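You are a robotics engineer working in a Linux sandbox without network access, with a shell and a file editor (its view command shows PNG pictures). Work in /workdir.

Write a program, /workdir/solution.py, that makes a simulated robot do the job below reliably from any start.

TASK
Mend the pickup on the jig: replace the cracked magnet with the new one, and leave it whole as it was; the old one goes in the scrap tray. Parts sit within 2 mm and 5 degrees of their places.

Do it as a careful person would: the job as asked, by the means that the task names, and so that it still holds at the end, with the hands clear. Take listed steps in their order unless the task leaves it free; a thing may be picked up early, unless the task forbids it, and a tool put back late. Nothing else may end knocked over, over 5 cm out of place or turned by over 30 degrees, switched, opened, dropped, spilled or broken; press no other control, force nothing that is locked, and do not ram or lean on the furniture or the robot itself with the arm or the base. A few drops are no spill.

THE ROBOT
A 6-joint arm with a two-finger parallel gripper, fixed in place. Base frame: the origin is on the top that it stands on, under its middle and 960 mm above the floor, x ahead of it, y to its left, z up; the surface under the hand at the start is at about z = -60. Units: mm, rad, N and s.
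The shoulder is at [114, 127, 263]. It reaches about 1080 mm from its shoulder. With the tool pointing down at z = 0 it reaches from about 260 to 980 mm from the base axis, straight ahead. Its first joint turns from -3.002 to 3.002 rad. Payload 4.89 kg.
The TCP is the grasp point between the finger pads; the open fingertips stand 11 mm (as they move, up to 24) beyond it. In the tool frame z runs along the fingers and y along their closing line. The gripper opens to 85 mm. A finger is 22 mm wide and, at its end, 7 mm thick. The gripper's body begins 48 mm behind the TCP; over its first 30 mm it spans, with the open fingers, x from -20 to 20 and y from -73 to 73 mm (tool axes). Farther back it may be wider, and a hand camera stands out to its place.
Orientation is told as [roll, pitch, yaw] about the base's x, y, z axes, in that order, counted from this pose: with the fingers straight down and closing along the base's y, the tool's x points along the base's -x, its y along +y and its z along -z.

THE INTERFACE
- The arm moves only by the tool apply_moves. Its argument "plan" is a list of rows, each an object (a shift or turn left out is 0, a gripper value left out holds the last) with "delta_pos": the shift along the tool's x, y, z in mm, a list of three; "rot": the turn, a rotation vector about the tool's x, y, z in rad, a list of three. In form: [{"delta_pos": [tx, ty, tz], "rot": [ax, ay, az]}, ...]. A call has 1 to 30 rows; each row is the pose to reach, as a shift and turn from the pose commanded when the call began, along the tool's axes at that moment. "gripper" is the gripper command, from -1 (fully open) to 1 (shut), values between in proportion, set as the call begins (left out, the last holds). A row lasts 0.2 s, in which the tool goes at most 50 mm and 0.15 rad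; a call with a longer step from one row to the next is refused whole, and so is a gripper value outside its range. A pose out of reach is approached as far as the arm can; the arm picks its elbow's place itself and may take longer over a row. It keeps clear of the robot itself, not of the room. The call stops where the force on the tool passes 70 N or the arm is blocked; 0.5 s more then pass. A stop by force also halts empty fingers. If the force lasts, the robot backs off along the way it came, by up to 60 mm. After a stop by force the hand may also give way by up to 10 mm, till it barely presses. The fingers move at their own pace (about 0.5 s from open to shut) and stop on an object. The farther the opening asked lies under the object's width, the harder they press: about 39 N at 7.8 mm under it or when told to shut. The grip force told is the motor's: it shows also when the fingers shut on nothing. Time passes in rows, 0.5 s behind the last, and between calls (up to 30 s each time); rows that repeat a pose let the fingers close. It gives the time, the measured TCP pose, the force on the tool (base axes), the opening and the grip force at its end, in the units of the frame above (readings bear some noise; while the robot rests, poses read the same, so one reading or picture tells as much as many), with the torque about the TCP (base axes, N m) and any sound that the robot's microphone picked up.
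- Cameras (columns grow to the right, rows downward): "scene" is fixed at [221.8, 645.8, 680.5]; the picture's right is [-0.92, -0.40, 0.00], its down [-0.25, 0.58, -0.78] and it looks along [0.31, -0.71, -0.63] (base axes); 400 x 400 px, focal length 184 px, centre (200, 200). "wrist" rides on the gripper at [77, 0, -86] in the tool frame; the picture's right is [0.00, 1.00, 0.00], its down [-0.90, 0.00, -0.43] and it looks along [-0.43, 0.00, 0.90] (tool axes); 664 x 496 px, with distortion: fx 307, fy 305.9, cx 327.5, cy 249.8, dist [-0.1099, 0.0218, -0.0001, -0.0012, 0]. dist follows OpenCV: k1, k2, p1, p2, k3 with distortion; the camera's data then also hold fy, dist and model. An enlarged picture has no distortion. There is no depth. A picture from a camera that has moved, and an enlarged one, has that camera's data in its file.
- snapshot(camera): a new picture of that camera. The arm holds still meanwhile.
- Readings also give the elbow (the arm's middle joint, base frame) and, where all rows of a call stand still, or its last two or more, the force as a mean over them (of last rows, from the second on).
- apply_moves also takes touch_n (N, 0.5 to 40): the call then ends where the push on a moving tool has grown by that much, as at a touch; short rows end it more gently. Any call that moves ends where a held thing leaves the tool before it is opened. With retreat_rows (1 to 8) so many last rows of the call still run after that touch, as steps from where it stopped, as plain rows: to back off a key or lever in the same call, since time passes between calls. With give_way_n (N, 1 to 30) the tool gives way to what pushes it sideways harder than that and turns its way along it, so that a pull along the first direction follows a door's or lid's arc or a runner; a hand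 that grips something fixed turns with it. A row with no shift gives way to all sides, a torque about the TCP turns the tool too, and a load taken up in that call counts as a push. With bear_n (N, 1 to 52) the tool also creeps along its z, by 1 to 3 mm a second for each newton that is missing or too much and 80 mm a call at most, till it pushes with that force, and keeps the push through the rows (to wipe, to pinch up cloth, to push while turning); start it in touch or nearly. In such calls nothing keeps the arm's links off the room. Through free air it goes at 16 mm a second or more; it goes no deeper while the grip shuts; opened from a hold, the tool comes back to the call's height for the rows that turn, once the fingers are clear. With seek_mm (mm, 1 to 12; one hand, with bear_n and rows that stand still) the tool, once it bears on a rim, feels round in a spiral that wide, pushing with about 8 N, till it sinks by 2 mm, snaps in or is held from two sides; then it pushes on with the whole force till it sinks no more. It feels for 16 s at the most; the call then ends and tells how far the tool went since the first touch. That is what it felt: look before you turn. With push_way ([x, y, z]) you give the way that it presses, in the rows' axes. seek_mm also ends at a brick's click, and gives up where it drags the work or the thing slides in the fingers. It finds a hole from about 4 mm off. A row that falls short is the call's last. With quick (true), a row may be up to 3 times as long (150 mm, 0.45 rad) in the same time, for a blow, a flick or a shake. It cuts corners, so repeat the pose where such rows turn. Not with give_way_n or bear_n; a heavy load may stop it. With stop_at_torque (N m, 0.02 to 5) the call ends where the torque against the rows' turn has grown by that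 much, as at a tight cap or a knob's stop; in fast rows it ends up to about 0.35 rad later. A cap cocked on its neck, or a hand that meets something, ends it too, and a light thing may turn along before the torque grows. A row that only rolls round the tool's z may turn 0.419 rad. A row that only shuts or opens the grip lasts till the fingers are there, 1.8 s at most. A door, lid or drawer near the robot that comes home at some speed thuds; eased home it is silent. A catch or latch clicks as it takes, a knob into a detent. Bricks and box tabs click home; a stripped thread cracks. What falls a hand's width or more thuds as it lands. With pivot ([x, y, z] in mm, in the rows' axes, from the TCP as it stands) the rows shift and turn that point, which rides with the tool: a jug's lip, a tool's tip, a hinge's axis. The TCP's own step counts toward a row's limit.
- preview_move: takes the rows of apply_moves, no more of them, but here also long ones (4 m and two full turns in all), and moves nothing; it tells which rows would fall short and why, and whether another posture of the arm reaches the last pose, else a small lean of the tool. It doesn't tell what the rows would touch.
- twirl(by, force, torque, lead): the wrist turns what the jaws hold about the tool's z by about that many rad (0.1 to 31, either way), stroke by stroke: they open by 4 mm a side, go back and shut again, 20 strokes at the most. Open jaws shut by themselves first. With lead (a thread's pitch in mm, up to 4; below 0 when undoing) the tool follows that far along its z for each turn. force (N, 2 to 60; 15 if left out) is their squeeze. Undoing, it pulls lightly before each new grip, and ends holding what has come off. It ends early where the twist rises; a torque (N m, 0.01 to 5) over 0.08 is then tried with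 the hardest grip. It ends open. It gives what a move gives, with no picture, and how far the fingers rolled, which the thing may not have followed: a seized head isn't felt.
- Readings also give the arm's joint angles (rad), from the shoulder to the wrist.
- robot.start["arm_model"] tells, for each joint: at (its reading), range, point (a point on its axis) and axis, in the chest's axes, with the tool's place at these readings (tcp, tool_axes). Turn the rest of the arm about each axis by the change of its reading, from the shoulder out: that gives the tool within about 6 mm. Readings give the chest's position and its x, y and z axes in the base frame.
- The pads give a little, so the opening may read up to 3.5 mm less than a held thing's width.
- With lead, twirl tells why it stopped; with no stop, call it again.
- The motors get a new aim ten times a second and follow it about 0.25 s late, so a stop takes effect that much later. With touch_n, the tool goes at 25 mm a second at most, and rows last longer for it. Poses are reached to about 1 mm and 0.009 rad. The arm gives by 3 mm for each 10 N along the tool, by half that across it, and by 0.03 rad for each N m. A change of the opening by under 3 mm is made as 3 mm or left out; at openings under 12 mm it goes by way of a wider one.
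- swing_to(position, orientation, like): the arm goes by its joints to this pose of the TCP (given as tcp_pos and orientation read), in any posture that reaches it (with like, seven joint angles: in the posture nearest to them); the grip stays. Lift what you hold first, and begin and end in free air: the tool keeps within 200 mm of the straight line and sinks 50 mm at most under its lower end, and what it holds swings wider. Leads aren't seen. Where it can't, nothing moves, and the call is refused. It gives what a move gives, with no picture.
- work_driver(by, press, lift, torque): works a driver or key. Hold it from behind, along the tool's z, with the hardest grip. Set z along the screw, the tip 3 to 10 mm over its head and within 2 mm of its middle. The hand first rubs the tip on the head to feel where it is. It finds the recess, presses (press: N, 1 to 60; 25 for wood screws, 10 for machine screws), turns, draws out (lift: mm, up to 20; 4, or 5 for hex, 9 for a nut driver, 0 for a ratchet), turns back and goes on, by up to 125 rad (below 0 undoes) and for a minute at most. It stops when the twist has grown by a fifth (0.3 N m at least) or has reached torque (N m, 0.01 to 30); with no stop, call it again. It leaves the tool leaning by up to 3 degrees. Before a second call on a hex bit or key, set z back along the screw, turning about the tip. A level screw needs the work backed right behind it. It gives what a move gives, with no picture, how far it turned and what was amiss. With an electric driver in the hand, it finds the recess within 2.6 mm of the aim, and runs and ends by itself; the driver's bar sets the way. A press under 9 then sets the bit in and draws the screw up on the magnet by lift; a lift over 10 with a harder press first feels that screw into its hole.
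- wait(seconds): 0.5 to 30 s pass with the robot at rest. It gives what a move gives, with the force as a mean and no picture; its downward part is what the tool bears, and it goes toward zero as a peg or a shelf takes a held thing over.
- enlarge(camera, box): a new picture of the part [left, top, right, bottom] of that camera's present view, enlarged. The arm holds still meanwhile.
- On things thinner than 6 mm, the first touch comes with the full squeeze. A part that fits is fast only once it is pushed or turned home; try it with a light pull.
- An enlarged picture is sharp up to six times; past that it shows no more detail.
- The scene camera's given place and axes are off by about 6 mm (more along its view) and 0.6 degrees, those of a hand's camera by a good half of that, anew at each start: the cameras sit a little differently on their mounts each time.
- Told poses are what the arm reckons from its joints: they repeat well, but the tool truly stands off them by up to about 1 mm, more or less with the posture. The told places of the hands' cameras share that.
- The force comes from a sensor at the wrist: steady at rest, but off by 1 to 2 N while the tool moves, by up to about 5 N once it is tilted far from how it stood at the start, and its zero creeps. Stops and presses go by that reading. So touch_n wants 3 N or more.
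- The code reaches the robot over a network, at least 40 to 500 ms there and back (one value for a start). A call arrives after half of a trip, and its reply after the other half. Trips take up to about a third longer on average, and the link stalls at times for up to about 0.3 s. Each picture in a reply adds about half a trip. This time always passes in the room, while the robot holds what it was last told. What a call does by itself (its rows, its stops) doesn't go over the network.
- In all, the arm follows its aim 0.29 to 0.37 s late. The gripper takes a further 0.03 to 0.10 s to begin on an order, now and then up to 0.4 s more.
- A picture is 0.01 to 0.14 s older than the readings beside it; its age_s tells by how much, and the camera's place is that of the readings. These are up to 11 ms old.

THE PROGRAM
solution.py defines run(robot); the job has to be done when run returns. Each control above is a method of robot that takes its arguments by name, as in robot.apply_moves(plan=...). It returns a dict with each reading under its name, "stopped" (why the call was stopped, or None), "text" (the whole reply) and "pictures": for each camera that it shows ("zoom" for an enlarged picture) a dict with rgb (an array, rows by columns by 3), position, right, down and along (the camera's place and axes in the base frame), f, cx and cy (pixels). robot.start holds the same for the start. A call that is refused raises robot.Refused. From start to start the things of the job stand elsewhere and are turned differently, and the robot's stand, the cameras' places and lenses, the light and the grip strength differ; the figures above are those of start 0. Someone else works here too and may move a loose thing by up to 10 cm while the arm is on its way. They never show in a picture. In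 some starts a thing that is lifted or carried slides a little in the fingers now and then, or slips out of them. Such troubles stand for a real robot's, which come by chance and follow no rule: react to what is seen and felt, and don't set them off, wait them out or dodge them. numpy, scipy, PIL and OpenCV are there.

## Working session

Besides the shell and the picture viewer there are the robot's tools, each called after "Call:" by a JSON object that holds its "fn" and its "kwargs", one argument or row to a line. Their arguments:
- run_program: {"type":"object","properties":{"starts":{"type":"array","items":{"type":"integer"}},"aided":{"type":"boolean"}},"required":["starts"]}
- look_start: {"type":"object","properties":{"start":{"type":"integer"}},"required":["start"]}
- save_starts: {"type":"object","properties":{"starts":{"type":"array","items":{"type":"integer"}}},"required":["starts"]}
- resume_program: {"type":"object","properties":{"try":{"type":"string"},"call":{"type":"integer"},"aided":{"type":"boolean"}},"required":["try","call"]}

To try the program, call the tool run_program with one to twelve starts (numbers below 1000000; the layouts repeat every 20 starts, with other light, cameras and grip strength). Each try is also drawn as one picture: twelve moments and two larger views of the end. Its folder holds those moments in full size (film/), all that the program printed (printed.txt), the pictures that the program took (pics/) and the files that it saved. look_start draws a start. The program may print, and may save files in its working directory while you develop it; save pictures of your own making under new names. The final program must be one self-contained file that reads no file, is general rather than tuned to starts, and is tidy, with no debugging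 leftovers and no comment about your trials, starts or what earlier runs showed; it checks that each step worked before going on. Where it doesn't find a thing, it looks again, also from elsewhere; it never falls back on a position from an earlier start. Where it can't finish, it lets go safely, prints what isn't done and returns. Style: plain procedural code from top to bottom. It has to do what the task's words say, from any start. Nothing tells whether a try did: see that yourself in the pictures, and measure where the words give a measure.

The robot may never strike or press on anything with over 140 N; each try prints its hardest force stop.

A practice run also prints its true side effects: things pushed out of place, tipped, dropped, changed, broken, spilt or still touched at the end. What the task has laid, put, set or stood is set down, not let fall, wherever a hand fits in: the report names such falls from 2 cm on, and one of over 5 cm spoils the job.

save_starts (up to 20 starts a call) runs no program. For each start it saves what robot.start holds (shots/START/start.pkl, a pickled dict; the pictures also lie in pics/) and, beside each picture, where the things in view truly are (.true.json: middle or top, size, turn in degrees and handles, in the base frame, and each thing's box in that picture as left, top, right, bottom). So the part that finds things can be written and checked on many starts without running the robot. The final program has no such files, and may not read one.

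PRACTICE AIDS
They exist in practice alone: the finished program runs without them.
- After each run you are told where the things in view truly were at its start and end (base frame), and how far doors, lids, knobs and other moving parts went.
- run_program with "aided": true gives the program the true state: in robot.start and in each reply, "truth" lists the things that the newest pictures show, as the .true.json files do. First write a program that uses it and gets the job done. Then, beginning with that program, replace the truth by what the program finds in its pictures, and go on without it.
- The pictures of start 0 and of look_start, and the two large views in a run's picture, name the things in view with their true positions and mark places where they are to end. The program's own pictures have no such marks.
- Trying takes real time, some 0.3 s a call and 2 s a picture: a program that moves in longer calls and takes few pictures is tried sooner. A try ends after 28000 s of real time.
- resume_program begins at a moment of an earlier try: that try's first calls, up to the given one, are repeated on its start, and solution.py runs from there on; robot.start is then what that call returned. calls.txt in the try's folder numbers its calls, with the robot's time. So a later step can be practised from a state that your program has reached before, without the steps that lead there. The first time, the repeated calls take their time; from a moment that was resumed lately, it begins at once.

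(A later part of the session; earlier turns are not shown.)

```bash
cd /workdir && cat src/h_find.py src/i_handle.py src/j_steps.py
```

```text
# ---------------------------------------------------------------- finding things

ON_THE_LEVEL = (5.0, 5.0, 1e-3, 1e-5, 1e-5, 0.1)    # slack of a pose whose height is known
ANY_WAY = (5.0, 5.0, 6.0, 0.15, 0.15, 0.1)
FROM_AFAR, FROM_NEAR = (5.0, 3.0, 2.0, 1.2, 0.8, 0.6), (2.0, 1.2, 0.8, 0.6)


def find_jig(job):
    """Sweep the arm's reach for the jig, and measure it from straight above."""
    shift(job, max(0.0, job["bench"] + 380.0 - job["aim"][2, 3]))
    for x, y in ((620, 130), (620, -100), (620, 360), (450, 130), (800, 130), (550, -300), (450, 550)):
        view = overview(job, x, y, 490.0)
        plan = plan_view(view, camera_of(job, view), pose(x, y, job["bench"] + 15.0), (450, 260), 2.5)
        for score, rough in match_pattern(plan, JIG_PATTERN, 2):
            if score < 0.72 or np.hypot(*rough[:2, 3]) > 950.0:
                continue
            travel(job, viewpoint(job, rough[:3, 3], SIDEWAYS, 230.0))
            view = close_up(job, rough[:3, 3], 220.0)
            rough = match_pattern(plan_view(view, camera_of(job, view), levelled(rough), (110, 70), 1.0),
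                                  JIG_PATTERN, 1)[0][1]
            jig, share = fit_pose(job, BOARD_EDGES, [view], levelled(rough, job["bench"]),
                                  (8.0, 8.0, 20.0, 1e-5, 1e-5, 0.1), (7.0,) + FROM_AFAR)
            dbg("jig", score, np.round(six(jig), 3), share)  # DBG
            if share > 0.6:
                job["jig"] = pose(*jig[:3, 3], rz=wrap(yaw_of(jig)))
                return
    raise Mishap("the jig is not in sight")


def calibrate(job):
    """Feel the height of the pickup, then find how the camera sits on its mount from views round the jig."""
    jig = job["jig"]
    top = jig @ pose(z=COVER_TOP + finger_reach(0.0))
    travel(job, raised(top, 40.0), 0.0)
    over = feel_down(job, top[2, 3] + 3.0, 18.0)
    if over is None or over > 10.0:
        raise Mishap("the cover is not at the height at which it was seen")
    jig = raised(jig, over + 3.0)
    job["bench"] = jig[2, 3]
    shift(job, 50.0)
    middle, views = carry(jig, [0.0, 0.0, 12.0]), []
    for turn, lean in ((1.0, 0.0), (0.0, 0.325), (0.0, -0.1), (-1.0, 0.325), (-1.0, -0.15)):
        travel(job, viewpoint(job, middle, yaw_of(jig) + turn * np.pi / 2, 200.0, lean))
        views.append(close_up(job, middle, 170.0))

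    def stage(values, index):
        return views[index]["told"] @ pose(*values[:6]), jig @ pose(values[6], values[7], rz=values[8])

    values, shares = fit_edges(JIG_EDGES, views, stage, (4, 4, 4, 0.008, 0.008, 0.008, 5, 5, 0.03),
                               (9.0, 7.0) + FROM_AFAR)
    dbg("calib", np.round(values, 4), np.round(six(stage(values, 0)[1]), 3), np.round(shares, 2))  # DBG
    if np.median(shares) < 0.55:
        raise Mishap("the views of the jig do not agree")
    job["mount"], job["jig"] = pose(*values[:6]), stage(values, 0)[1]


def find_tray(job):
    """The pose of the red scrap tray."""
    for view, x, y in overviews_round(job, job["places"].get("tray", job["jig"])):
        plan = plan_view(view, camera_of(job, view), pose(x, y, job["bench"] + 22.0), (380, 200), 2.0)
        red = cv2.morphologyEx((surfaces(plan)["red"] > 0.5).astype(np.uint8), cv2.MORPH_CLOSE, np.ones((3, 3)))
        red = cv2.morphologyEx(red, cv2.MORPH_OPEN, np.ones((7, 7)))
        for contour in cv2.findContours(red, cv2.RETR_EXTERNAL, cv2.CHAIN_APPROX_SIMPLE)[0]:
            (column, row), sides, degrees = cv2.minAreaRect(contour)
            size = np.array(sorted(sides, reverse=True)) * plan["cell"]
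            if np.abs(size - TRAY_SIZE[:2] - 8.0).max() < 18.0 and cv2.contourArea(contour) > 0.8 * np.prod(sides):
                yaw = wrap(np.radians(degrees + (90 if sides[0] < sides[1] else 0)))
                job["places"]["tray"] = levelled(cell_pose(plan, round(row), round(column), yaw), job["bench"])
                dbg("tray", np.round(six(job["places"]["tray"]), 2), size)  # DBG
                return job["places"]["tray"]
    raise Mishap("the scrap tray is not in sight")


def middle_of(name, at):
    return carry(at, [0.0, 0.0, PARTS[name]["size"][2]])


def grip_on(name, by_ends=None, along=0.0):
    """The hand's pose in a part's frame when it holds the part, and the width that it then holds."""
    part = PARTS[name]
    by_ends = part["by_ends"] if by_ends is None else by_ends
    width = part["size"][0 if by_ends else 1]
    return pose(along, 0.0, part["tips"] + finger_reach(width), rz=SIDEWAYS if by_ends else 0.0), width


def turned_for_wrist(at, by_ends):
    """Of a part's two poses that look alike, the one that the wrist reaches more easily."""
    return at if abs(wrap(yaw_of(at) - (0.6 if by_ends else 0.0), 2 * np.pi)) <= np.pi / 2 else at @ pose(rz=np.pi)


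def view_before_grip(job, name, at, height=55.0, by_ends=None):
    """A picture from over the pose in which the hand would take a part."""
    travel(job, raised(levelled(at) @ grip_on(name, by_ends)[0], height))
    return close_up(job, middle_of(name, at), 125.0)


def measure_loose(job, name, rough):
    """Measure a part that lies near a rough pose, from above and from the side; None if it is not there."""
    part = PARTS[name]
    travel(job, viewpoint(job, middle_of(name, rough), SIDEWAYS, 195.0))
    above = close_up(job, middle_of(name, rough), 150.0)
    plan = plan_view(above, camera_of(job, above), pose(*middle_of(name, rough)), (70, 70), 0.7)
    score, top = match_pattern(plan, part["pattern"], 1)[0]
    guess = turned_for_wrist(raised(top, -part["size"][2]), part["by_ends"])
    first, share = fit_pose(job, part["edges"], [above], guess, ANY_WAY, FROM_AFAR)
    dbg("loose", name, round(score, 2), np.round(six(first), 3), round(share, 2))  # DBG
    if score < 0.7 or share < 0.5:
        return None
    views = [above] + [view_before_grip(job, name, turned_for_wrist(first, by_ends), by_ends=by_ends)
                       for by_ends in (not part["by_ends"], part["by_ends"])]
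    fits = [fit_pose(job, part["edges"], views, levelled(first, first[2, 3] + rise), ANY_WAY, FROM_AFAR)
            for rise in (0.0, -6.0, 6.0)]
    at, share = max(fits, key=lambda fit: fit[1])
    for v in views: keep("loose", job, v, name, at)  # DBG
    dbg("     ", np.round(six(at), 3), round(tilt_of(at), 3), round(share, 2))  # DBG
    if share < 0.5:
        return None
    if lies_flat(job, at):
        at = levelled(fit_pose(job, part["edges"], views[-1:], levelled(at), ON_THE_LEVEL, FROM_NEAR)[0], job["bench"])
    job["places"][name], job["last view"] = at, above
    return at


def lies_flat(job, at):
    return abs(at[2, 3] - job["bench"]) < 1.8 and tilt_of(at) < 0.06


def find_loose(job, name):
    """Find a loose part: where it was last, else in wide pictures from round there."""
    last = job["places"].get(name)
    at = None if last is None else measure_loose(job, name, last)
    if at is not None:
        return at
    part, centre, tried = PARTS[name], job["jig"] if last is None else last, []
    for view, x, y in overviews_round(job, centre):
        plan = plan_view(view, camera_of(job, view), pose(x, y, job["bench"] + part["size"][2]), (300, 170), 1.25)
        for score, top in match_pattern(plan, part["pattern"], 3):
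            dbg("seek", name, round(score, 2), np.round(six(top), 2))  # DBG
            near = np.hypot(*(top - centre)[:2, 3]) < (330.0 if last is None else 220.0)
            if score > 0.85 and near and all(np.hypot(*(top - other)[:2, 3]) > 15.0 for other in tried):
                tried.append(top)
                at = measure_loose(job, name, raised(top, -part["size"][2]))
                if at is not None:
                    return at
    raise Mishap(f"the {name} is not in sight")


def hand_room(name):
    """Length and width of the bench that a part and the open fingers round it take up."""
    length, width = PARTS[name]["size"][:2]
    return (length + 32.0, 26.0) if PARTS[name]["by_ends"] else (length, width + 32.0)


def map_bench(job):
    """Map the bare mat round the jig, keeping away from the bench's edge and from tall things."""
    jig = job["jig"]
    view = overview(job, jig[0, 3], jig[1, 3] - 15.0, 400.0)
    plan = plan_view(view, camera_of(job, view), jig, (300, 200), 2.5)
    taken = cv2.morphologyEx((surfaces(plan)["mat"] < 0.5).astype(np.uint8), cv2.MORPH_CLOSE, np.ones((3, 3)))
    regions = cv2.connectedComponents(1 - taken, connectivity=4)[1]
    near_jig = regions[inside(plan, jig, 200.0, 110.0) & (taken == 0)]
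    if not len(near_jig):
        raise Mishap("no bare bench is in sight")
    mat = regions == np.bincount(near_jig).argmax()
    _, blobs, stats, _ = cv2.connectedComponentsWithStats((~mat & ~inside(plan, jig, 160.0, 70.0)).astype(np.uint8))
    bulky = (stats[blobs, cv2.CC_STAT_AREA] * plan["cell"] ** 2 > 6000.0) & (blobs > 0)
    job["map"] = {"plan": plan, "mat": mat & ~inside(plan, jig, 156.0, 62.0),
                  "from bulky": cv2.distanceTransform((~bulky).astype(np.uint8), cv2.DIST_L2, 3) * plan["cell"]}


def free_spot(job, name):
    """The pose nearest to the jig at which a part can be set down and taken again."""
    plan = job["map"]["plan"]
    free = job["map"]["mat"].copy()
    for other in PARTS:
        if other != name and other in job["places"]:
            free &= ~inside(plan, job["places"][other], *hand_room(other))
    for spot in job["bad spots"]:
        free &= ~inside(plan, spot, 60.0, 40.0)
    for margin, berth in ((10.0, 30.0), (7.0, 20.0), (4.0, 8.0)):
        cells = [int((side + 2 * margin) / plan["cell"]) | 1 for side in hand_room(name)]
        room = (free & (job["map"]["from bulky"] > berth)).astype(np.uint8)
        fits = cv2.erode(room, np.ones(cells[::-1]), borderValue=0) > 0
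        reach = np.linalg.norm(carry(plan["frame"], np.stack([plan["x"], plan["y"], 0 * plan["x"]], -1)), axis=-1)
        cost = np.where(fits & (reach > 330.0) & (reach < 900.0), np.hypot(plan["x"], plan["y"]), np.inf)
        if cost.min() < 260.0:
            return cell_pose(plan, *np.unravel_index(np.argmin(cost), cost.shape))
    raise Mishap(f"there is no room on the bench for the {name}")

# ---------------------------------------------------------------- taking and setting down

def close_on(job, name, at, width):
    """Shut the fingers on a part at a known pose, and check that they hold it as they should."""
    set_opening(job, 0.0)
    if abs(job["width"] - width) > 2.5:
        set_opening(job, min(WIDE_OPEN, max(job["width"], width) + 10.0))
        raise Mishap(f"the fingers did not get hold of the {name}")
    job["held"] = {"name": name, "width": job["width"], "pose": inv(job["hand"]) @ at}


def take(job, name, at, on_floor=False):
    """Grip a level part in its middle. With `on_floor`, the fingertips first feel for what it lies on."""
    grip, width = grip_on(name)
    hand = at @ grip
    opening = width + 11.0
    set_opening(job, opening)
    ready = raised(hand, PARTS[name]["size"][2] + 4.0)
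    move(job, ready)
    settle(job)
    if on_floor:
        over = feel_down(job, at[2, 3] + finger_reach(opening), 3.0)
        dbg("floor", over)  # DBG
        if over is None or abs(over) > 2.0:
            raise Mishap(f"the fingers do not get down beside the {name}")
        at, hand = raised(at, over), raised(hand, over)
        move(job, hand)
    elif move(job, hand, 2.0, touch=5.0):
        raise Mishap(f"the fingers do not get down beside the {name}")
    close_on(job, name, at, width)


def lift(job):
    """Draw the held part straight up to the height at which it is carried."""
    shift(job, 9.0, 1.5)
    held = job["held"]
    shift(job, max(0.0, job["bench"] + CARRY_HEIGHT - (job["hand"] @ held["pose"])[2, 3]), 8.0)
    job["places"].pop(held["name"], None)


def carry_over(job, place):
    """Carry the held part, level, to over a place; returns the hand's pose with the part at that place."""
    hand = place @ inv(job["held"]["pose"])
    move(job, raised(hand, job["bench"] + CARRY_HEIGHT - place[2, 3]), 20.0)
    return hand


def release(job):
    """Open the fingers a little, and draw them up clear of the part."""
    held, job["held"] = job["held"], None
    job["places"][held["name"]] = levelled(job["hand"] @ held["pose"])
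    set_opening(job, held["width"] + 9.0)
    shift(job, PARTS[held["name"]]["size"][2] + 8.0, 6.0)


def set_down(job, place):
    """Set the held part down at a place, by touch."""
    hand = carry_over(job, place)
    over = feel_down(job, hand[2, 3], 5.0)
    dbg("set down", job["held"]["name"], np.round(six(place), 2), over)  # DBG
    if over is None or over > 6.0:
        job["bad spots"].append(place)
        raise Mishap(f"the {job['held']['name']} does not come to rest where it should")
    release(job)


def park(job):
    """Set the held part down on a free spot of the bench."""
    name = job["held"]["name"]
    spot = free_spot(job, name)
    if abs(wrap(yaw_of(job["hand"] @ job["held"]["pose"]) - yaw_of(spot), 2 * np.pi)) > 2.3:
        spot = spot @ pose(rz=np.pi)
    set_down(job, spot)
    job["places"][name] = levelled(job["places"][name], job["bench"])


def grips_by_room(job, name, at):
    """The ways to take a loose part, as (clutter under the fingers, by its ends, shift along it), best first."""
    length, width = PARTS[name]["size"][:2]
    view = job["last view"]
    plan = plan_view(view, camera_of(job, view), levelled(at, at[2, 3] + 2.0), (60, 50), 0.5)
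    clutter = surfaces(plan)["not mat"]
    x, y = plan["x"], np.abs(plan["y"])
    ways = [(clutter[(np.abs(x) > length / 2 + 2) & (np.abs(x) < length / 2 + 14) & (y < 12)].mean(), True, 0.0)]
    if not PARTS[name]["by_ends"]:
        ways += [(clutter[(np.abs(x - along) < 12) & (y > width / 2 + 2) & (y < width / 2 + 14)].mean(), False, along)
                 for along in (0.0, -6.0, 6.0, -12.0, 12.0, -18.0, 18.0)]

    def cost(way):
        unusual = way[1] != PARTS[name]["by_ends"]
        return way[0] + abs(way[2]) / 300 + 0.3 * way[2] * at[2, 0] / -6.0 + unusual * (0.04 if lies_flat(job, at) else 1.0)

    return sorted(ways, key=cost)


def grip_depth(name, at, hand, width):
    """How far, on average, the pad that reaches less far would cover the face of a part."""
    size = np.array(PARTS[name]["size"])
    depths = []
    for side in (-0.5, 0.5):
        tips = carry(inv(at) @ hand, [(x, side * width, -finger_reach(width)) for x in np.linspace(-11, 11, 23)])
        tips = tips[(np.abs(tips[:, :2]) < size[:2] / 2 + 2.5).all(1)]
        depths.append(np.clip(size[2] - tips[:, 2], 0.0, size[2]).sum() / max(len(tips), 12))
    return min(depths)


def take_awkward(job, name, at, ways):
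    """Grip a part that leans on something or lies close to it, wherever the fingers get down far enough."""
    part = PARTS[name]
    for _, by_ends, along in ways:
        turned = turned_for_wrist(at, by_ends)
        grip, width = grip_on(name, by_ends, along)
        if by_ends:
            hand = turned @ grip
        else:
            hand = levelled(turned @ pose(along)) @ grip_on(name, by_ends)[0]
        advance = finger_reach(width) - finger_reach(width + 9.0)
        ready = hand @ pose(z=part["size"][2] + 12.0)
        travel(job, raised(ready, 25.0), width + 9.0)
        settle(job)
        if not move(job, ready, 5.0, touch=4.0):
            move(job, hand @ pose(z=-advance - part["tips"]), 1.0, touch=3.5)
            move(job, job["aim"] @ pose(z=advance + 0.3))
        depth = grip_depth(name, turned, job["hand"], width)
        dbg("awkward", by_ends, along, depth)  # DBG
        if depth > 0.55 * part["size"][2]:
            close_on(job, name, turned, width)
            return
        move(job, job["aim"] @ pose(z=part["size"][2] + 12.0), 5.0)
    raise Mishap(f"the fingers find no room beside the {name}")


def lay_out(job, name):
    """Find a loose part and see to it that it lies flat on the bench with room for the fingers; returns its pose."""
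    for _ in range(3):
        at = find_loose(job, name)
        ways = grips_by_room(job, name, at)
        dbg("ways", [(round(float(a), 2), b, c) for a, b, c in ways])  # DBG
        if lies_flat(job, at) and any(way[0] < 0.08 and way[1:] == (PARTS[name]["by_ends"], 0.0) for way in ways):
            return at
        take_awkward(job, name, at, ways)
        lift(job)
        park(job)
    raise Mishap(f"the {name} does not lie flat")


def fetch(job, name):
    """Take a loose part from the bench and lift it."""
    at = lay_out(job, name)
    take(job, name, at, on_floor=PARTS[name]["tips"] < 1.0)
    measure_held(job)
    lift(job)


# ---------------------------------------------------------------- putting parts into the pickup

def measure_held(job):
    """Measure from a picture how the part sits in the fingers."""
    held = job["held"]
    name, part = held["name"], PARTS[held["name"]]
    guess = job["hand"] @ held["pose"]
    view = close_up(job, middle_of(name, guess), 105.0)
    slack = (3.0, 3.0, 3.0, 0.1, 0.02, 0.1) if part["by_ends"] else (5.0, 1.0, 3.0, 0.01, 0.1, 0.02)
    at, share = fit_pose(job, part["edges"], [view], guess, slack, FROM_AFAR[1:])
    tight, tshare = fit_pose(job, part["edges"], [view], guess, np.array(slack) * [1, 1, 0.03, 0.03, 0.03, 1], FROM_AFAR[1:])  # DBG
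    dbg("held", name, np.round(six(inv(guess) @ at), 3), round(share, 2), "tight", np.round(six(inv(guess) @ tight), 3), round(tshare, 2))  # DBG
    keep("held", job, view, name, guess)  # DBG
    return inv(job["hand"]) @ tight


def slide_in(job, seat, along, across):
    """Slide a part that has caught about under light pressure until it drops in; tell whether it did."""
    start, level = job["aim"], job["hand"][2, 3]
    if along and across:
        turns = [(radius, 2 * np.pi * k / count) for radius, count in ((1.0, 7), (2.0, 11), (3.0, 14)) for k in range(count)]
        offsets = [(radius * np.cos(angle), radius * np.sin(angle)) for radius, angle in turns]
    else:
        offsets = [(along * reach, across * reach) for reach in (0.9, -0.9, 1.8, -1.8, 2.7, -2.7, 3.6, -3.6)]
    for offset in offsets:
        move(job, pose(*(seat[:3, :2] @ offset)) @ raised(start, -1.5), 1.0)
        if job["hand"][2, 3] < level - 0.6:
            dbg("slid in", np.round(offset, 2))  # DBG
            move(job, pose(*(job["hand"] - job["aim"])[:2, 3]) @ job["aim"])
            return True
    return False


def lower_into(job, seat):
    """Lower the held part into its seat by touch; where it catches, feel round for the way on."""
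    held = job["held"]
    part = PARTS[held["name"]]
    home = (seat @ inv(held["pose"]))[2, 3]
    settle(job)
    shift(job, home + part["catches"][0][0] + 3.0 - job["aim"][2, 3], 3.0, touch=4.0)
    for _ in range(4):
        touched = shift(job, home - 4.0 - job["aim"][2, 3], 1.0, touch=4.5)
        height = job["hand"][2, 3] - home
        dbg("lower", touched, round(height, 2), np.round(six(inv(seat) @ job["hand"] @ held["pose"]), 3))  # DBG
        if not touched or height > part["catches"][0][0] + 2.5:
            break
        if height < part["home"]:
            return
        if not slide_in(job, seat, *min(part["catches"], key=lambda catch: abs(catch[0] - height))[1:]):
            break
    raise Mishap(f"the {held['name']} does not go into its seat")


def install(job, name):
    """Fetch a loose part and lower it into its seat; the fingers still hold it."""
    fetch(job, name)
    job["held"]["pose"] = measure_held(job)
    carry_over(job, job["seats"][name])
    measure_held(job)  # DBG
    lower_into(job, job["seats"][name])


def measure_seated(job, name, guess):
    """The pose of a part that sits in the pickup, seen from over its grip; None if it is not there."""
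    view = view_before_grip(job, name, guess, 30.0)
    at, share = fit_pose(job, PARTS[name]["edges"], [view], guess, ON_THE_LEVEL, FROM_NEAR)
    free, fshare = fit_pose(job, PARTS[name]["edges"], [view], at, ANY_WAY, FROM_NEAR)  # DBG
    dbg("seated", name, np.round(six(inv(guess) @ at), 3), round(share, 2), "free", np.round(six(inv(guess) @ free), 3), round(fshare, 2))  # DBG
    keep("seated", job, view, name, guess)  # DBG
    return at if share > 0.5 else None

# ---------------------------------------------------------------- the steps of the job

def get_ready(job):
    """Find the jig, and make sure of the new magnet and the tray before anything is taken apart."""
    find_jig(job)
    calibrate(job)
    find_loose(job, "new magnet")
    find_tray(job)


def take_out(job, name, guess):
    """Lift a part out of the pickup and note its seat; one that has left it already is fetched from where it lies."""
    at = measure_seated(job, name, job["seats"].get(name, guess))
    if at is not None:
        job["seats"].setdefault(name, at)
        take(job, name, at, on_floor=PARTS[name]["tips"] < 1.0)
        measure_held(job)  # DBG
        lift(job)
    elif name in job["seats"]:
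        fetch(job, name)
    else:
        raise Mishap(f"the {name} is not in the pickup")


def take_cover_off(job):
    map_bench(job)
    take_out(job, "cover", job["jig"] @ pose(z=PLATE_TOP))
    park(job)


def coil_seat(job, name):
    """Which of the two rows of pins a coil sits on, told by the brightness of the coils' tops."""
    if name in job["seats"]:
        return job["seats"][name]
    if "rows" not in job:
        rows = [job["jig"] @ pose(0.0, y, SPACER_TOP) for y in (-COIL_ROW, COIL_ROW)]
        view = view_before_grip(job, name, job["jig"] @ pose(z=SPACER_TOP), 30.0)
        light = [np.nanmedian(patch_tones(view, camera_of(job, view), row, 11.0, np.arange(-20, 21), (-5, 5))[0])
                 for row in rows]
        job["rows"] = {"black coil": rows[np.argmin(light)], "cream coil": rows[np.argmax(light)]}
    return job["rows"][name]


def take_coil_off(job, name):
    map_bench(job)
    take_out(job, name, coil_seat(job, name))
    park(job)


def scrap_old_magnet(job):
    name = "cracked magnet"
    map_bench(job)
    tray = find_tray(job)
    take_out(job, name, job["jig"] @ pose(z=PLATE_TOP))
    set_down(job, tray @ pose(z=4.0))
    view = view_before_grip(job, name, job["places"][name])
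    at, share = fit_pose(job, PARTS[name]["edges"], [view], job["places"][name], ON_THE_LEVEL, FROM_AFAR)
    offset = (inv(find_tray(job)) @ at)[:2, 3]
    dbg("in tray", offset, share)  # DBG
    if share < 0.5 or (np.abs(offset) > np.array(TRAY_SIZE[:2]) / 2 - 8.0).any():
        raise Mishap("the cracked magnet does not lie in the tray")


def put_magnet_in(job):
    name = "new magnet"
    view = view_before_grip(job, name, job["jig"] @ pose(z=PLATE_TOP), 25.0)
    jig, share = fit_pose(job, SPACER_EDGES, [view], job["jig"], ON_THE_LEVEL, FROM_NEAR)
    dbg("spacers", np.round(six(inv(job["jig"]) @ jig), 3), share)  # DBG
    keep("spacers", job, view, name, job["jig"])  # DBG
    if share < 0.5:
        raise Mishap("the spacers are not in sight")
    job["seats"][name] = jig @ pose(z=PLATE_TOP)
    install(job, name)
    release(job)
    measure_seated(job, name, job["seats"][name])


def put_coil_on(job, name):
    install(job, name)
    release(job)
    measure_seated(job, name, job["seats"][name])


def put_cover_on(job):
    install(job, "cover")
    shift(job, -14.0, 1.0, touch=28.0)
    dbg("press", job["heard"], job["force"], np.round(six(inv(job["seats"]["cover"]) @ job["hand"] @ job["held"]["pose"]), 3))  # DBG
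    release(job)
    measure_seated(job, "cover", job["seats"]["cover"])


def let_go(job):
    """After a mishap, set down whatever is still held and draw the hand up."""
    for _ in range(3):
        try:
            if job["held"]:
                lift(job)
                park(job)
            shift(job, max(0.0, job["bench"] + CLEAR_HEIGHT - job["aim"][2, 3]), 10.0)
            return
        except Mishap as mishap:
            print(f"While letting go: {mishap}.")


def run(robot):
    job = {"robot": robot, "held": None, "bench": BENCH_GUESS, "mount": np.eye(4), "places": {}, "seats": {},
           "bad spots": [], "lens": as_view(robot.start["pictures"]["wrist"])}
    note(job, robot.start)
    job["aim"], job["camera"] = job["hand"], inv(job["hand"]) @ job["lens"]["told"]
    steps = [("find the pickup, the new magnet and the tray", get_ready, ()),
             ("take the cover off", take_cover_off, ()),
             ("take the cream coil off", take_coil_off, ("cream coil",)),
             ("take the black coil off", take_coil_off, ("black coil",)),
             ("put the cracked magnet in the scrap tray", scrap_old_magnet, ()),
             ("put the new magnet in", put_magnet_in, ()),
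             ("put the black coil back", put_coil_on, ("black coil",)),
             ("put the cream coil back", put_coil_on, ("cream coil",)),
             ("click the cover on", put_cover_on, ())]
    for number, (label, step, arguments) in enumerate(steps):
        for _ in range(3):
            try:
                dbg("=====", label)  # DBG
                step(job, *arguments)
                break
            except Mishap as mishap:
                print(f"Trying to {label}: {mishap}.")
                let_go(job)
        else:
            print("Not done: " + "; ".join(left[0] for left in steps[number:]) + ".")
            return
    shift(job, job["bench"] + 200.0 - job["aim"][2, 3])
    print("Done: the new magnet is in the closed pickup and the cracked one is in the scrap tray.")
```

```bash
cd /workdir && ls runs; ls runs/017_start4 | head -50; grep -v '^  move' runs/017_start4/log.txt | head -100; cat runs/017_start4/printed.txt; cat dv.py t1.py show_k.py mont.py
```

```text
002_start1
003_start0
004_start0
005_start0
006_start0
007_start0
008_start0
009_start0
010_start0
010_start1
010_start2
010_start3
010_start4
010_start5
010_start6
010_start7
010_start8
010_start9
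011_start10
011_start11
011_start12
011_start13
011_start14
011_start15
011_start16
011_start17
011_start18
011_start19
012_start0
013_start0
014_start0
015_start1
015_start2
015_start3
015_start5
016_start3
017_start10
017_start11
017_start12
017_start17
017_start3
017_start4
017_start6
017_start7
017_start8
017_start9
calls.txt
film
film.png
k01_loose.pkl
k02_loose.pkl
k03_loose.pkl
k04_seated.pkl
k05_held.pkl
k06_seated.pkl
k07_held.pkl
k08_seated.pkl
k09_held.pkl
k10_seated.pkl
k11_held.pkl
k12_spacers.pkl
k13_loose.pkl
k14_loose.pkl
k15_loose.pkl
k16_loose.pkl
k17_loose.pkl
k18_loose.pkl
k19_held.pkl
k20_held.pkl
k21_held.pkl
k22_seated.pkl
k23_loose.pkl
k24_loose.pkl
k25_loose.pkl
k26_held.pkl
k27_held.pkl
k28_held.pkl
k29_seated.pkl
k30_loose.pkl
k31_loose.pkl
k32_loose.pkl
k33_held.pkl
k34_held.pkl
k35_held.pkl
k36_seated.pkl
k37_loose.pkl
k38_loose.pkl
k39_loose.pkl
k40_held.pkl
k41_held.pkl
k42_held.pkl
k43_seated.pkl
log.txt
pics
printed.txt
solution.py
===== find the pickup, the new magnet and the tray
jig 0.99814683 [654.794 157.827 -61.482  -0.     -0.     -0.   ] 0.9727272727272728
calib [ 1.5244 -1.5854 -2.1547  0.0024 -0.0034 -0.002   0.3414  1.9938  0.0012] [655.135 159.821 -59.9     0.      0.      0.001] [0.76 0.98 0.71 0.98 0.75]
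seek new magnet 1.0 [811.38 189.82 -54.9    0.     0.    -1.22]
loose new magnet 1.0 [811.237 187.249 -59.456   0.035  -0.128  -1.252] 1.0
      [811.22  186.903 -56.976  -0.013  -0.114  -1.25 ] 0.107 0.62
tray [421.13 133.82 -59.9    0.     0.    -0.31] [124.23971558  97.24290466]
===== take the cover off
seated cover [-0.179 -0.042 -0.    -0.    -0.    -0.001] 0.73 free [-0.139  0.019 -0.694 -0.001  0.007  0.001] 0.88
settle [-0.844 -0.821  0.385  0.     0.002  0.   ]
held cover [-1.629  0.002  1.427  0.004  0.031  0.006] 0.67 tight [ 0.135  0.246 -0.007 -0.     0.     0.002] 0.55
set down cover [602.72  84.76 -59.9    0.     0.     0.  ] 0.09999718234595889
===== take the cream coil off
seated cream coil [ 0.082 -0.47  -0.     0.     0.    -0.007] 0.92 free [ 0.204 -0.546 -0.502  0.025 -0.014  0.008] 0.99
held cream coil [-0.063 -0.417 -0.739  0.014 -0.001  0.007] 1.0 tight [-0.11  -0.052 -0.023  0.001  0.     0.007] 0.95
set down cream coil [655.07 214.82 -59.9    0.     0.     0.  ] -0.10000145962336404
===== take the black coil off
seated black coil [-0.126 -0.291 -0.    -0.    -0.    -0.002] 1.0 free [-0.095 -0.975 -0.478 -0.034 -0.003  0.001] 1.0
held black coil [-0.471 -0.656 -0.805 -0.019 -0.002  0.001] 1.0 tight [-0.487  0.201 -0.019 -0.    -0.    -0.001] 1.0
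set down black coil [547.57 214.7  -59.9    0.     0.     0.  ] 0.0999979140518974
===== put the cracked magnet in the scrap tray
tray [417.13 135.82 -59.9    0.     0.    -0.31] [114.69760132  94.59954071]
seated cracked magnet [ 0.283 -0.048  0.    -0.     0.     0.002] 0.82 free [-2.676 -0.021  4.869 -0.004  0.07  -0.   ] 0.83
floor 0.37499964213227344
held cracked magnet [-1.601  0.059  0.257  0.    -0.025  0.007] 0.7 tight [-0.757  0.042 -0.001  0.    -0.     0.005] 0.63
set down cracked magnet [417.13 135.82 -55.9    0.     0.    -0.31] 0.37500000034302516
tray [417.13 133.82 -59.9    0.     0.    -0.31] [114.9004364   94.70905304]
in tray [0.08979566 1.16105776] 0.9181818181818182
===== put the new magnet in
spacers [-0.051 -0.085 -0.     0.     0.     0.   ] 1.0
loose new magnet 1.0 [810.962 186.752 -56.946  -0.113  -0.156  -1.251] 1.0
      [811.032 187.219 -56.79   -0.02   -0.114  -1.252] 0.109 0.88
ways [(0.01, False, 6.0), (0.0, False, 0.0), (0.0, False, -6.0), (0.0, False, -12.0), (0.13, False, 12.0), (0.0, False, -18.0), (0.38, False, 18.0), (0.5, True, 0.0)]
awkward False 6.0 4.892604664879817
set down new magnet [742.56 222.42 -59.9    0.     0.     0.  ] 2.0642639955921496
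loose new magnet 1.0 [742.589 221.321 -60.052  -0.01   -0.107   0.009] 1.0
      [742.385 221.233 -60.365  -0.026   0.001   0.008] 0.026 0.81
ways [(0.0, False, 0.0), (0.0, False, -6.0), (0.0, False, 6.0), (0.0, False, -12.0), (0.0, False, 12.0), (0.0, True, 0.0), (0.0, False, -18.0), (0.0, False, 18.0)]
floor 0.17499999999999005
held new magnet [ 1.213 -0.13  -1.839  0.001 -0.006  0.008] 0.7 tight [ 0.235 -0.078 -0.002  0.     0.     0.003] 0.63
held new magnet [ 1.068  0.143 -2.003  0.001 -0.003  0.008] 0.7 tight [ 0.063  0.163 -0.002  0.    -0.     0.003] 0.62
held new magnet [ 1.405 -0.145  0.054  0.    -0.06  -0.001] 0.75 tight [ 0.375 -0.105 -0.006  0.     0.    -0.   ] 0.75
lower True 0.45 [-0.105 -0.161  0.452 -0.001  0.003  0.002]
seated new magnet [0.415 0.1   0.    0.    0.    0.004] 0.78 free [-0.995  0.181  2.193 -0.005  0.039  0.001] 0.85
===== put the black coil back
loose black coil 0.98 [547.044 214.54  -60.715  -0.002   0.      0.   ] 1.0
      [546.764 214.911 -59.365   0.016   0.02   -0.008] 0.026 0.85
ways [(0.0, True, 0.0)]
held black coil [-0.178 -1.134 -0.7   -0.004 -0.003  0.001] 1.0 tight [-0.223 -0.536 -0.021  0.     0.    -0.001] 1.0
held black coil [-0.22  -0.888 -0.604 -0.008 -0.002  0.001] 1.0 tight [-0.256 -0.322 -0.023  0.     0.    -0.001] 1.0
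held black coil [-0.348 -0.461 -0.732 -0.006 -0.002  0.001] 1.0 tight [-0.382  0.185 -0.021  0.     0.    -0.001] 1.0
lower True 0.21 [-0.273 -0.31   0.215 -0.002  0.    -0.   ]
seated black coil [-0.385  0.258 -0.    -0.    -0.    -0.001] 1.0 free [-0.352 -0.601 -0.727 -0.035 -0.004  0.001] 1.0
===== put the cream coil back
loose cream coil 1.0 [655.162 216.509 -60.607   0.081  -0.007   0.011] 1.0
      [655.036 215.919 -59.76    0.022   0.002   0.008] 0.023 0.84
ways [(0.0, True, 0.0)]
held cream coil [-0.476 -0.865 -0.616  0.004 -0.002  0.004] 1.0 tight [-0.49  -0.437 -0.035  0.001 -0.     0.002] 0.96
held cream coil [-0.085 -0.713 -0.765  0.004 -0.003  0.004] 0.94 tight [-0.145 -0.193 -0.023  0.001  0.     0.001] 0.9
held cream coil [-0.067 -0.634 -0.416  0.002 -0.005  0.003] 1.0 tight [-0.104 -0.336 -0.028  0.001 -0.    -0.001] 0.99
lower True -0.03 [ 0.458  0.215 -0.032  0.001  0.002 -0.001]
seated cream coil [ 0.087  0.068 -0.     0.     0.    -0.01 ] 0.88 free [ 0.126 -0.029 -0.608  0.027 -0.002 -0.   ] 0.99
===== click the cover on
loose cover 1.0 [603.055  84.196 -59.462  -0.005  -0.03    0.004] 1.0
      [602.49   84.26  -60.528  -0.006   0.008  -0.004] 0.01 0.95
ways [(0.0, False, 0.0), (0.0, False, -6.0), (0.0, False, 6.0), (0.0, False, -12.0), (0.0, False, 12.0), (0.0, False, -18.0), (0.0, False, 18.0), (0.04, True, 0.0)]
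held cover [-0.419 -0.248  0.087 -0.003  0.011  0.001] 0.81 tight [-0.048 -0.215  0.001 -0.     0.001  0.002] 0.63
held cover [-0.519 -0.353  0.004 -0.003  0.016  0.002] 0.58 tight [ 0.029 -0.369 -0.007 -0.    -0.     0.004] 0.51
held cover [-0.328 -0.365 -0.162 -0.002  0.014 -0.002] 0.82 tight [ 0.063 -0.352 -0.009 -0.     0.    -0.003] 0.61
lower True 1.46 [ 0.299  0.337  1.465  0.001 -0.    -0.002]
press heard: snap [-0.7 -0.6  0.6] [ 0.199  0.137  0.165  0.001 -0.    -0.002]
seated cover [ 0.254  0.194 -0.    -0.    -0.    -0.006] 0.71 free [ 0.319  0.275 -0.703 -0.001  0.006 -0.004] 0.87
Done: the new magnet is in the closed pickup and the cracked one is in the scrap tray.
import json,glob,cv2,numpy as np
def loadpic(f):
    p=json.load(open(f[:-4]+'.json')); p['rgb']=cv2.imread(f)[:,:,::-1].copy(); return p
def tile(ims,cols,out='m.png',sc=1):
    h=max(i.shape[0] for i in ims); w=max(i.shape[1] for i in ims); L=[]
    for i in ims:
        c=np.zeros((h,w,3),np.uint8); c[:i.shape[0],:i.shape[1]]=i; L.append(c)
    while len(L)%cols: L.append(L[0]*0)
    m=np.vstack([np.hstack(L[i:i+cols]) for i in range(0,len(L),cols)])
    if sc!=1: m=cv2.resize(m,None,fx=sc,fy=sc,interpolation=cv2.INTER_AREA)
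    cv2.imwrite(out,m)
def overlay(G,view,cam,thing,edges,reach=0.8,txt=None):
    f=G['find_edges'](view,cam,thing,edges,reach); g=G['edge_gaps'](view,cam,thing,f)
    im=np.clip(view['rgb'],0,255).astype(np.uint8)[:,:,::-1].copy()
    m=f['pixel']+f['across']*(g*f['scale'])[:,None]
    for q,gg,w in zip(m,g,f['weight']):
        cv2.circle(im,(int(q[0]*8),int(q[1]*8)),10,(0,255,0) if abs(gg)<0.25 and w>0.2 else (0,0,255),-1,cv2.LINE_AA,3)
    if txt: cv2.putText(im,txt,(3,18),0,0.6,(0,255,255),2)
    return im
from solution import *
from dv import *
import pickle,time
np.set_printoptions(precision=2,suppress=True,linewidth=170)
for s in range(20):
    d=f'runs/01{s//10}_start{s}/'; T=pickle.load(open(d+'truth.pkl','rb'))
    w=sorted(glob.glob(d+'pics/*wrist.png')); v=as_view(loadpic(w[1]))
    c=np.array(T['pickup cover']['centre']); m=np.array(T['new magnet']['centre']); r=np.array(T['scrap tray']['centre'])
    f=lambda M,c:[(round(float(a),2),int(np.hypot(*(p[:2,3]-c[:2])))) for a,p in M]
    t=time.time(); pl=plan_view(v,v['told'],pose(620,150,-45),(450,260),2.5); o=f(match_pattern(pl,JIG_PATTERN,2),c)
    t1=time.time()-t
    pl=plan_view(v,v['told'],pose(620,150,-35),(450,260),3); o3=f(match_pattern(pl,TRAY_PATTERN,1),r)
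    t=time.time(); pl=plan_view(v,v['told'],pose(c[0],c[1],-55),(330,200),1.5); M=match_pattern(pl,PARTS['new magnet']['pattern'],3)
    print(s,o,o3,'|',f(M,m),round(t1,1),round(time.time()-t,1))
import sys,pickle,glob,numpy as np,cv2,dv
G={}; exec(open('solution.py').read(),G)
ims=[]
for f in sys.argv[3:]:
    k=pickle.load(open(f,'rb')); v=k['view']; v['rgb']=v['rgb'].astype(np.float32)
    cam=v['told']@k['mount']; e=G['SPACER_EDGES'] if k['kind']=='spacers' else G['PARTS'][k['name']]['edges']
    ims.append(dv.overlay(G,v,cam,k['guess'],e,txt=f.replace('runs/','')))
dv.tile(ims,int(sys.argv[1]),sc=float(sys.argv[2]))
import sys,cv2,numpy as np
out=sys.argv[1]; cols=int(sys.argv[2]); sc=float(sys.argv[3]); fs=sys.argv[4:]
ims=[]
for f in fs:
    im=cv2.imread(f); c=np.zeros((500,664,3),np.uint8)
    k=min(1,500/im.shape[0],664/im.shape[1])
    if k<1: im=cv2.resize(im,None,fx=k,fy=k,interpolation=cv2.INTER_AREA)
    c[:im.shape[0],:im.shape[1]]=im[:500,:664]
    c=cv2.resize(c,None,fx=sc,fy=sc,interpolation=cv2.INTER_AREA)
    cv2.putText(c,f.replace('runs/','').replace('/pics','')[-30:],(3,14),0,0.45,(0,255,255),1); ims.append(c)
while len(ims)%cols: ims.append(ims[0]*0)
cv2.imwrite(out,np.vstack([np.hstack(ims[i:i+cols]) for i in range(0,len(ims),cols)]))
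```

View /workdir/start0/pics/000_wrist.png

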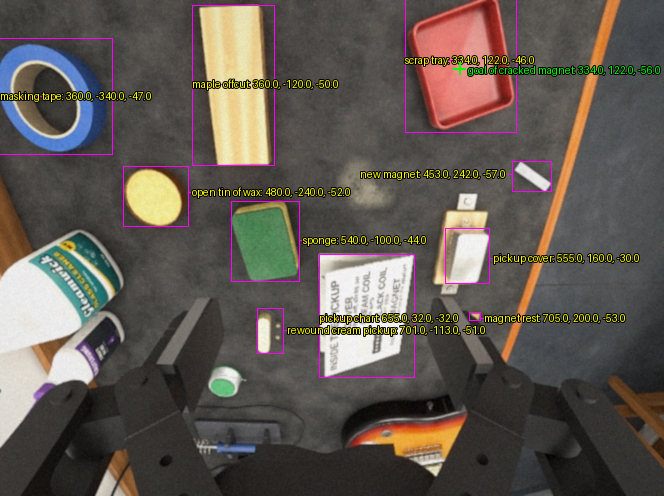

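View /workdir/runs/017_start4/film.png

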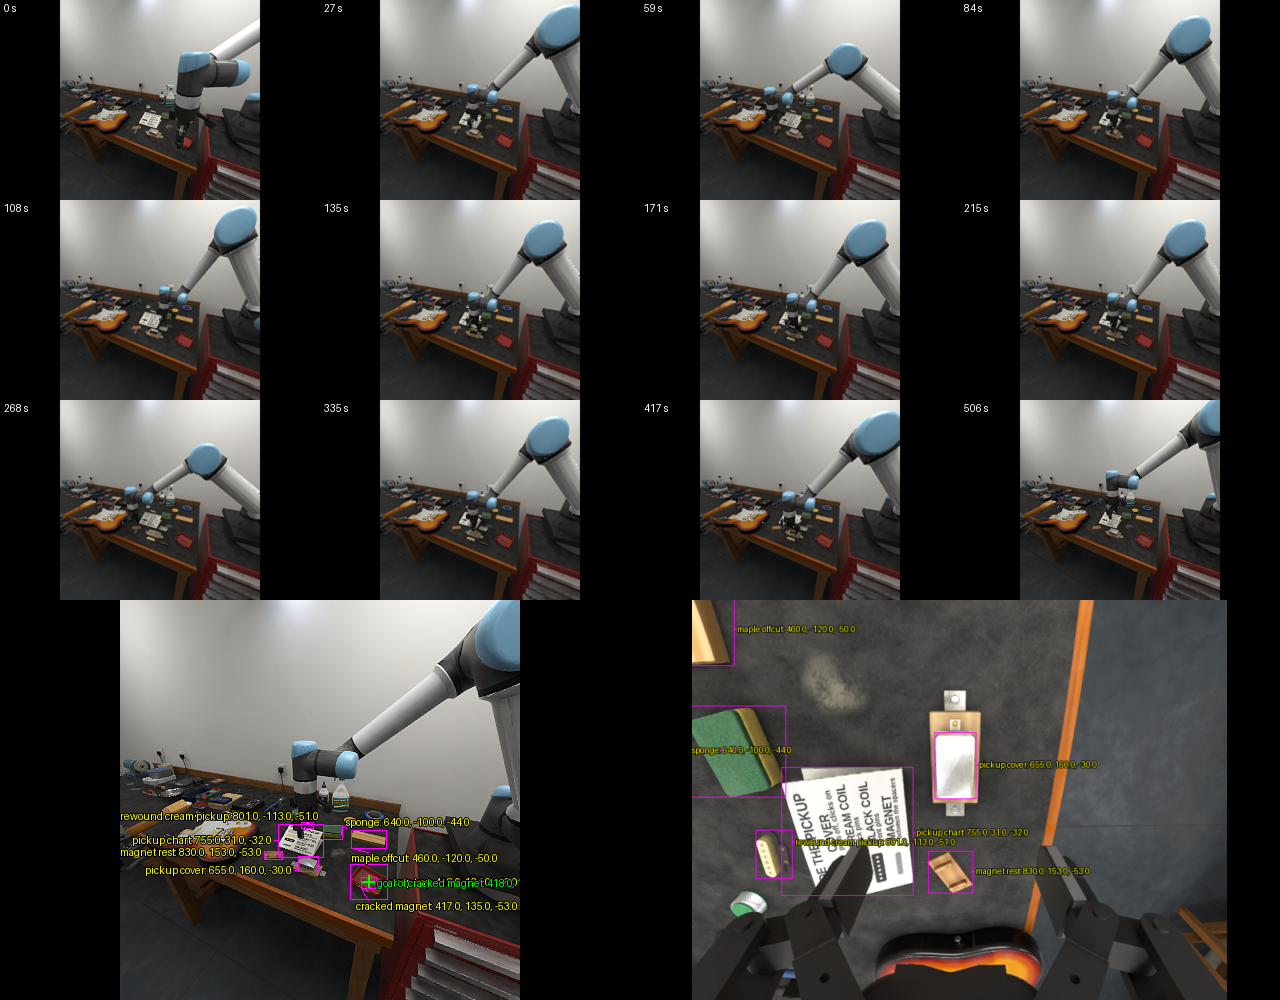

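```bash
cd /workdir && for s in 10 17; do echo "--- $s"; cat runs/017_start$s/printed.txt; grep -v '^  move' runs/017_start$s/log.txt | tail -60 | cut -c1-220; done
```

```text
--- 10
Trying to find the pickup, the new magnet and the tray: the new magnet is not in sight.
Trying to put the new magnet in: the new magnet does not go into its seat.
Trying to put the new magnet in: the new magnet is not in sight.
Trying to put the new magnet in: the new magnet left the fingers.
Not done: put the new magnet in; put the black coil back; put the cream coil back; click the cover on.
in tray [-0.26922868 -0.72849005] 0.9818181818181818
===== put the new magnet in
spacers [-0.136 -0.374 -0.    -0.     0.     0.   ] 1.0
loose new magnet 1.0 [570.428 297.874 -60.642   0.02   -0.063   0.779] 1.0
      [570.417 297.646 -60.355  -0.034  -0.019   0.78 ] 0.038 0.55
ways [(0.0, False, 0.0), (0.0, False, -6.0), (0.0, False, 6.0), (0.0, False, -12.0), (0.0, False, 12.0), (0.01, True, 0.0), (0.0, False, -18.0), (0.0, False, 18.0)]
floor -0.12499999999998579
held new magnet [-1.934 -0.501  2.35   0.001  0.033 -0.007] 0.75 tight [-0.105 -0.668 -0.008  0.     0.001 -0.003] 0.71
held new magnet [-1.625 -0.237  0.773  0.     0.031 -0.007] 0.76 tight [-0.616 -0.291  0.001  0.     0.    -0.005] 0.7
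held new magnet [ 1.039 -0.059 -1.957  0.    -0.017  0.001] 0.81 tight [-0.302  0.003 -0.01   0.     0.    -0.002] 0.71
lower True 1.27 [ 0.227 -0.019  1.276 -0.003  0.    -0.001]
set down new magnet [437.15 101.4  -59.9    0.     0.    -0.01] 1.474662933197294
===== put the new magnet in
spacers [ 0.099 -0.339 -0.    -0.     0.     0.   ] 1.0
loose new magnet 0.96 [438.126 101.506 -61.151  -0.013  -0.023  -0.007] 1.0
      [437.798 101.462 -59.517  -0.031  -0.004  -0.008] 0.032 0.08
seek new magnet 0.9 [561.21 209.58 -54.9    0.     0.    -1.57]
loose new magnet 0.82 [608.161 208.59  -59.895  -0.01   -0.01   -1.001] 0.13
seek new magnet 0.86 [627.46  38.33 -54.9    0.     0.    -1.01]
loose new magnet 0.81 [638.436  23.603 -63.312   0.106   0.051  -0.017] 0.65
      [638.708  22.539 -61.777  -0.098  -0.003  -0.006] 0.098 0.13
seek new magnet 0.85 [663.71 218.33 -54.9    0.     0.    -0.87]
seek new magnet 0.87 [629.96  38.33 -54.9    0.     0.    -0.94]
seek new magnet 0.87 [463.71 -44.17 -54.9    0.     0.    -0.1 ]
loose new magnet 0.37 [ 412.587 -107.85   -59.901   -0.      -0.       0.803] 0.0
seek new magnet 0.86 [353.71 -56.67 -54.9    0.     0.    -0.31]
loose new magnet 0.37 [ 302.607 -120.369  -59.9      0.       0.       0.803] 0.0
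seek new magnet 0.91 [436.21 102.08 -54.9    0.     0.    -0.03]
loose new magnet 0.97 [438.04  101.341 -61.008  -0.006  -0.059  -0.007] 1.0
      [437.769 101.228 -60.093  -0.036  -0.004  -0.008] 0.037 0.35
seek new magnet 0.86 [548.71 202.08 -54.9    0.     0.    -0.87]
seek new magnet 0.83 [663.71 217.08 -54.9    0.     0.    -0.94]
seek new magnet 0.88 [466.21 -50.42 -54.9    0.     0.    -0.1 ]
seek new magnet 0.87 [357.46 -62.92 -54.9    0.     0.    -0.17]
seek new magnet 0.8 [532.46  73.33 -54.9    0.     0.     1.29]
seek new magnet 0.96 [438.71 103.33 -54.9    0.     0.     0.03]
seek new magnet 0.87 [763.71 -76.67 -54.9    0.     0.     0.1 ]
seek new magnet 0.84 [526.21 114.58 -54.9    0.     0.    -0.03]
===== put the new magnet in
spacers [-0.068 -0.326 -0.     0.     0.    -0.   ] 1.0
loose new magnet 0.97 [437.906 101.373 -61.096   0.001  -0.031  -0.007] 1.0
      [438.04  101.184 -60.086  -0.042  -0.001  -0.008] 0.042 0.42
seek new magnet 0.9 [561.21 209.58 -54.9    0.     0.    -1.57]
loose new magnet 0.82 [609.149 208.352 -59.178   0.01    0.02    1.011] 0.13
seek new magnet 0.88 [626.21  39.58 -54.9    0.     0.    -1.08]
loose new magnet 0.82 [638.517  23.802 -64.267   0.213   0.096  -0.03 ] 0.65
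      [639.262  23.949 -59.914   0.186  -0.005  -0.006] 0.186 0.13
seek new magnet 0.85 [663.71 217.08 -54.9    0.     0.    -0.87]
seek new magnet 0.87 [466.21 -44.17 -54.9    0.     0.    -0.1 ]
loose new magnet 0.38 [ 531.307 -103.669  -59.9      0.       0.      -0.663] 0.0
seek new magnet 0.86 [633.71  35.83 -54.9    0.     0.    -0.8 ]
seek new magnet 0.86 [353.71 -57.92 -54.9    0.     0.    -0.31]
loose new magnet 0.37 [ 288.607 -117.419  -59.9      0.       0.       0.663] 0.0
seek new magnet 0.92 [436.21 103.33 -54.9    0.     0.    -0.03]
loose new magnet 0.97 [437.982 101.115 -60.981  -0.015  -0.059  -0.006] 1.0
      [437.971 101.02  -60.231  -0.041  -0.002  -0.009] 0.041 0.98
ways [(0.0, False, 0.0), (0.0, False, -6.0), (0.0, False, 6.0), (0.0, False, -12.0), (0.0, False, 12.0), (0.0, True, 0.0), (0.0, False, -18.0), (0.0, False, 18.0)]
floor 0.17500000000001847
held new magnet [ 0.643 -0.537 -1.73  -0.001 -0.007 -0.01 ] 0.76 tight [-0.381 -0.745 -0.004  0.     0.     0.   ] 0.63
held new magnet [ 1.067 -0.75  -1.529 -0.    -0.005 -0.011] 0.72 tight [ 0.177 -0.941 -0.005  0.     0.    -0.001] 0.64
--- 17
Trying to put the new magnet in: the new magnet is not in sight.
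Trying to put the new magnet in: the fingers did not get hold of the new magnet.
Trying to put the new magnet in: the new magnet is not in sight.
Not done: put the new magnet in; put the black coil back; put the cream coil back; click the cover on.
spacers [ 0.411  0.362 -0.    -0.     0.     0.001] 1.0
loose new magnet 0.95 [685.13  124.358 -58.409  -0.172  -0.087   1.124] 1.0
      [685.249 123.928 -55.211  -0.274  -0.055   1.129] 0.265 0.13
seek new magnet 0.95 [683.91 125.26 -55.1    0.     0.     1.15]
loose new magnet 0.96 [685.133 124.157 -58.605  -0.165  -0.089   1.124] 1.0
      [685.185 124.341 -55.246  -0.287  -0.048   1.123] 0.276 0.42
seek new magnet 0.88 [772.66 167.76 -55.1    0.     0.    -0.24]
loose new magnet 0.84 [766.44  167.826 -62.07   -0.192   0.004   0.012] 0.52
      [767.645 168.46  -54.234   0.039   0.022   0.016] 0.044 0.42
seek new magnet 0.84 [723.91 110.26 -55.1    0.     0.    -1.57]
seek new magnet 0.94 [682.66 125.26 -55.1    0.     0.     1.15]
seek new magnet 0.84 [723.91 115.26 -55.1    0.     0.    -1.57]
seek new magnet 0.84 [788.91 116.51 -55.1    0.     0.    -1.57]
seek new magnet 0.95 [686.41 124.01 -55.1    0.     0.     1.15]
seek new magnet 0.88 [771.41 166.51 -55.1    0.     0.     0.24]
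seek new magnet 0.86 [725.16 104.01 -55.1    0.     0.    -1.57]
loose new magnet 0.96 [684.824 123.845 -57.871  -0.195  -0.057   1.12 ] 1.0
      [685.582 124.157 -56.085  -0.238  -0.04    1.132] 0.229 0.17
seek new magnet 0.95 [685.16 126.51 -55.1    0.     0.     1.15]
seek new magnet 0.86 [770.16 -49.74 -55.1    0.     0.    -1.36]
loose new magnet 0.82 [791.573 -77.572 -65.346   0.306   0.043  -0.005] 0.67
      [790.645 -78.211 -65.147  -0.075   0.176  -0.035] 0.191 0.05
seek new magnet 0.85 [797.66 111.51 -55.1    0.     0.    -1.5 ]
loose new magnet 0.84 [784.071 109.313 -60.105   0.011  -0.005  -1.561] 0.45
seek new magnet 0.94 [682.66 125.26 -55.1    0.     0.     1.08]
seek new magnet 0.87 [771.41 165.26 -55.1    0.     0.     0.24]
seek new magnet 0.83 [717.66 110.26 -55.1    0.     0.    -1.57]
===== put the new magnet in
spacers [ 0.13   0.286 -0.     0.     0.     0.   ] 1.0
loose new magnet 0.95 [685.097 124.212 -58.683  -0.17   -0.083   1.124] 1.0
      [685.207 124.37  -55.141  -0.281  -0.046   1.124] 0.27 0.62
ways [(0.34, False, -18.0), (0.43, False, 0.0), (0.46, False, -12.0), (0.46, False, -6.0), (0.31, False, 18.0), (0.43, False, 6.0), (0.39, False, 12.0), (0.0, True, 0.0)]
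awkward False -18.0 3.2246937473721387
===== put the new magnet in
spacers [ 0.26   0.277 -0.     0.     0.     0.   ] 1.0
loose new magnet 0.99 [672.439 130.395 -61.786   0.042  -0.025   1.185] 1.0
      [672.864 130.558 -59.751  -0.028  -0.013   1.187] 0.029 0.52
ways [(0.0, False, 12.0), (0.0, True, 0.0), (0.03, False, 6.0), (0.0, False, 18.0), (0.14, False, 0.0), (0.23, False, -6.0), (0.29, False, -12.0), (0.28, False, -18.0)]
awkward False 12.0 3.699695000635409
set down new magnet [636.76 153.49 -60.1    0.     0.     0.01] -0.10000000000000142
loose new magnet 1.0 [636.246 153.748 -60.764   0.014  -0.076   0.019] 1.0
      [636.15  153.502 -60.256  -0.034   0.003   0.019] 0.034 0.36
seek new magnet 0.9 [634.94 154.76 -55.1    0.     0.    -0.03]
loose new magnet 1.0 [636.11  153.883 -60.994   0.014  -0.076   0.019] 1.0
      [636.349 153.675 -59.577  -0.028   0.004   0.019] 0.029 0.36
seek new magnet 0.88 [392.44 192.26 -55.1    0.     0.     0.1 ]
seek new magnet 0.88 [772.44 167.26 -55.1    0.     0.     0.17]
loose new magnet 0.84 [766.402 168.243 -60.719  -0.013  -0.001   0.011] 0.43
seek new magnet 0.86 [772.44 -55.24 -55.1    0.     0.     1.43]
seek new magnet 0.83 [791.19 117.26 -55.1    0.     0.    -1.57]
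seek new magnet 0.83 [726.19 114.76 -55.1    0.     0.    -1.57]
seek new magnet 1.0 [637.44 154.76 -55.1    0.     0.     0.03]
seek new magnet 0.88 [772.44 167.26 -55.1    0.     0.     0.24]
seek new magnet 0.85 [393.69 236.01 -55.1    0.     0.    -0.31]
seek new magnet 1.0 [634.94 156.01 -55.1    0.     0.     0.03]
seek new magnet 0.84 [286.19 216.01 -55.1    0.     0.     0.45]
seek new magnet 0.81 [733.69 112.26 -55.1    0.     0.    -1.57]
seek new magnet 1.0 [634.94 153.51 -55.1    0.     0.     0.03]
seek new magnet 0.8 [774.94 168.51 -55.1    0.     0.    -0.31]
seek new magnet 0.8 [608.69  48.51 -55.1    0.     0.    -0.87]
```

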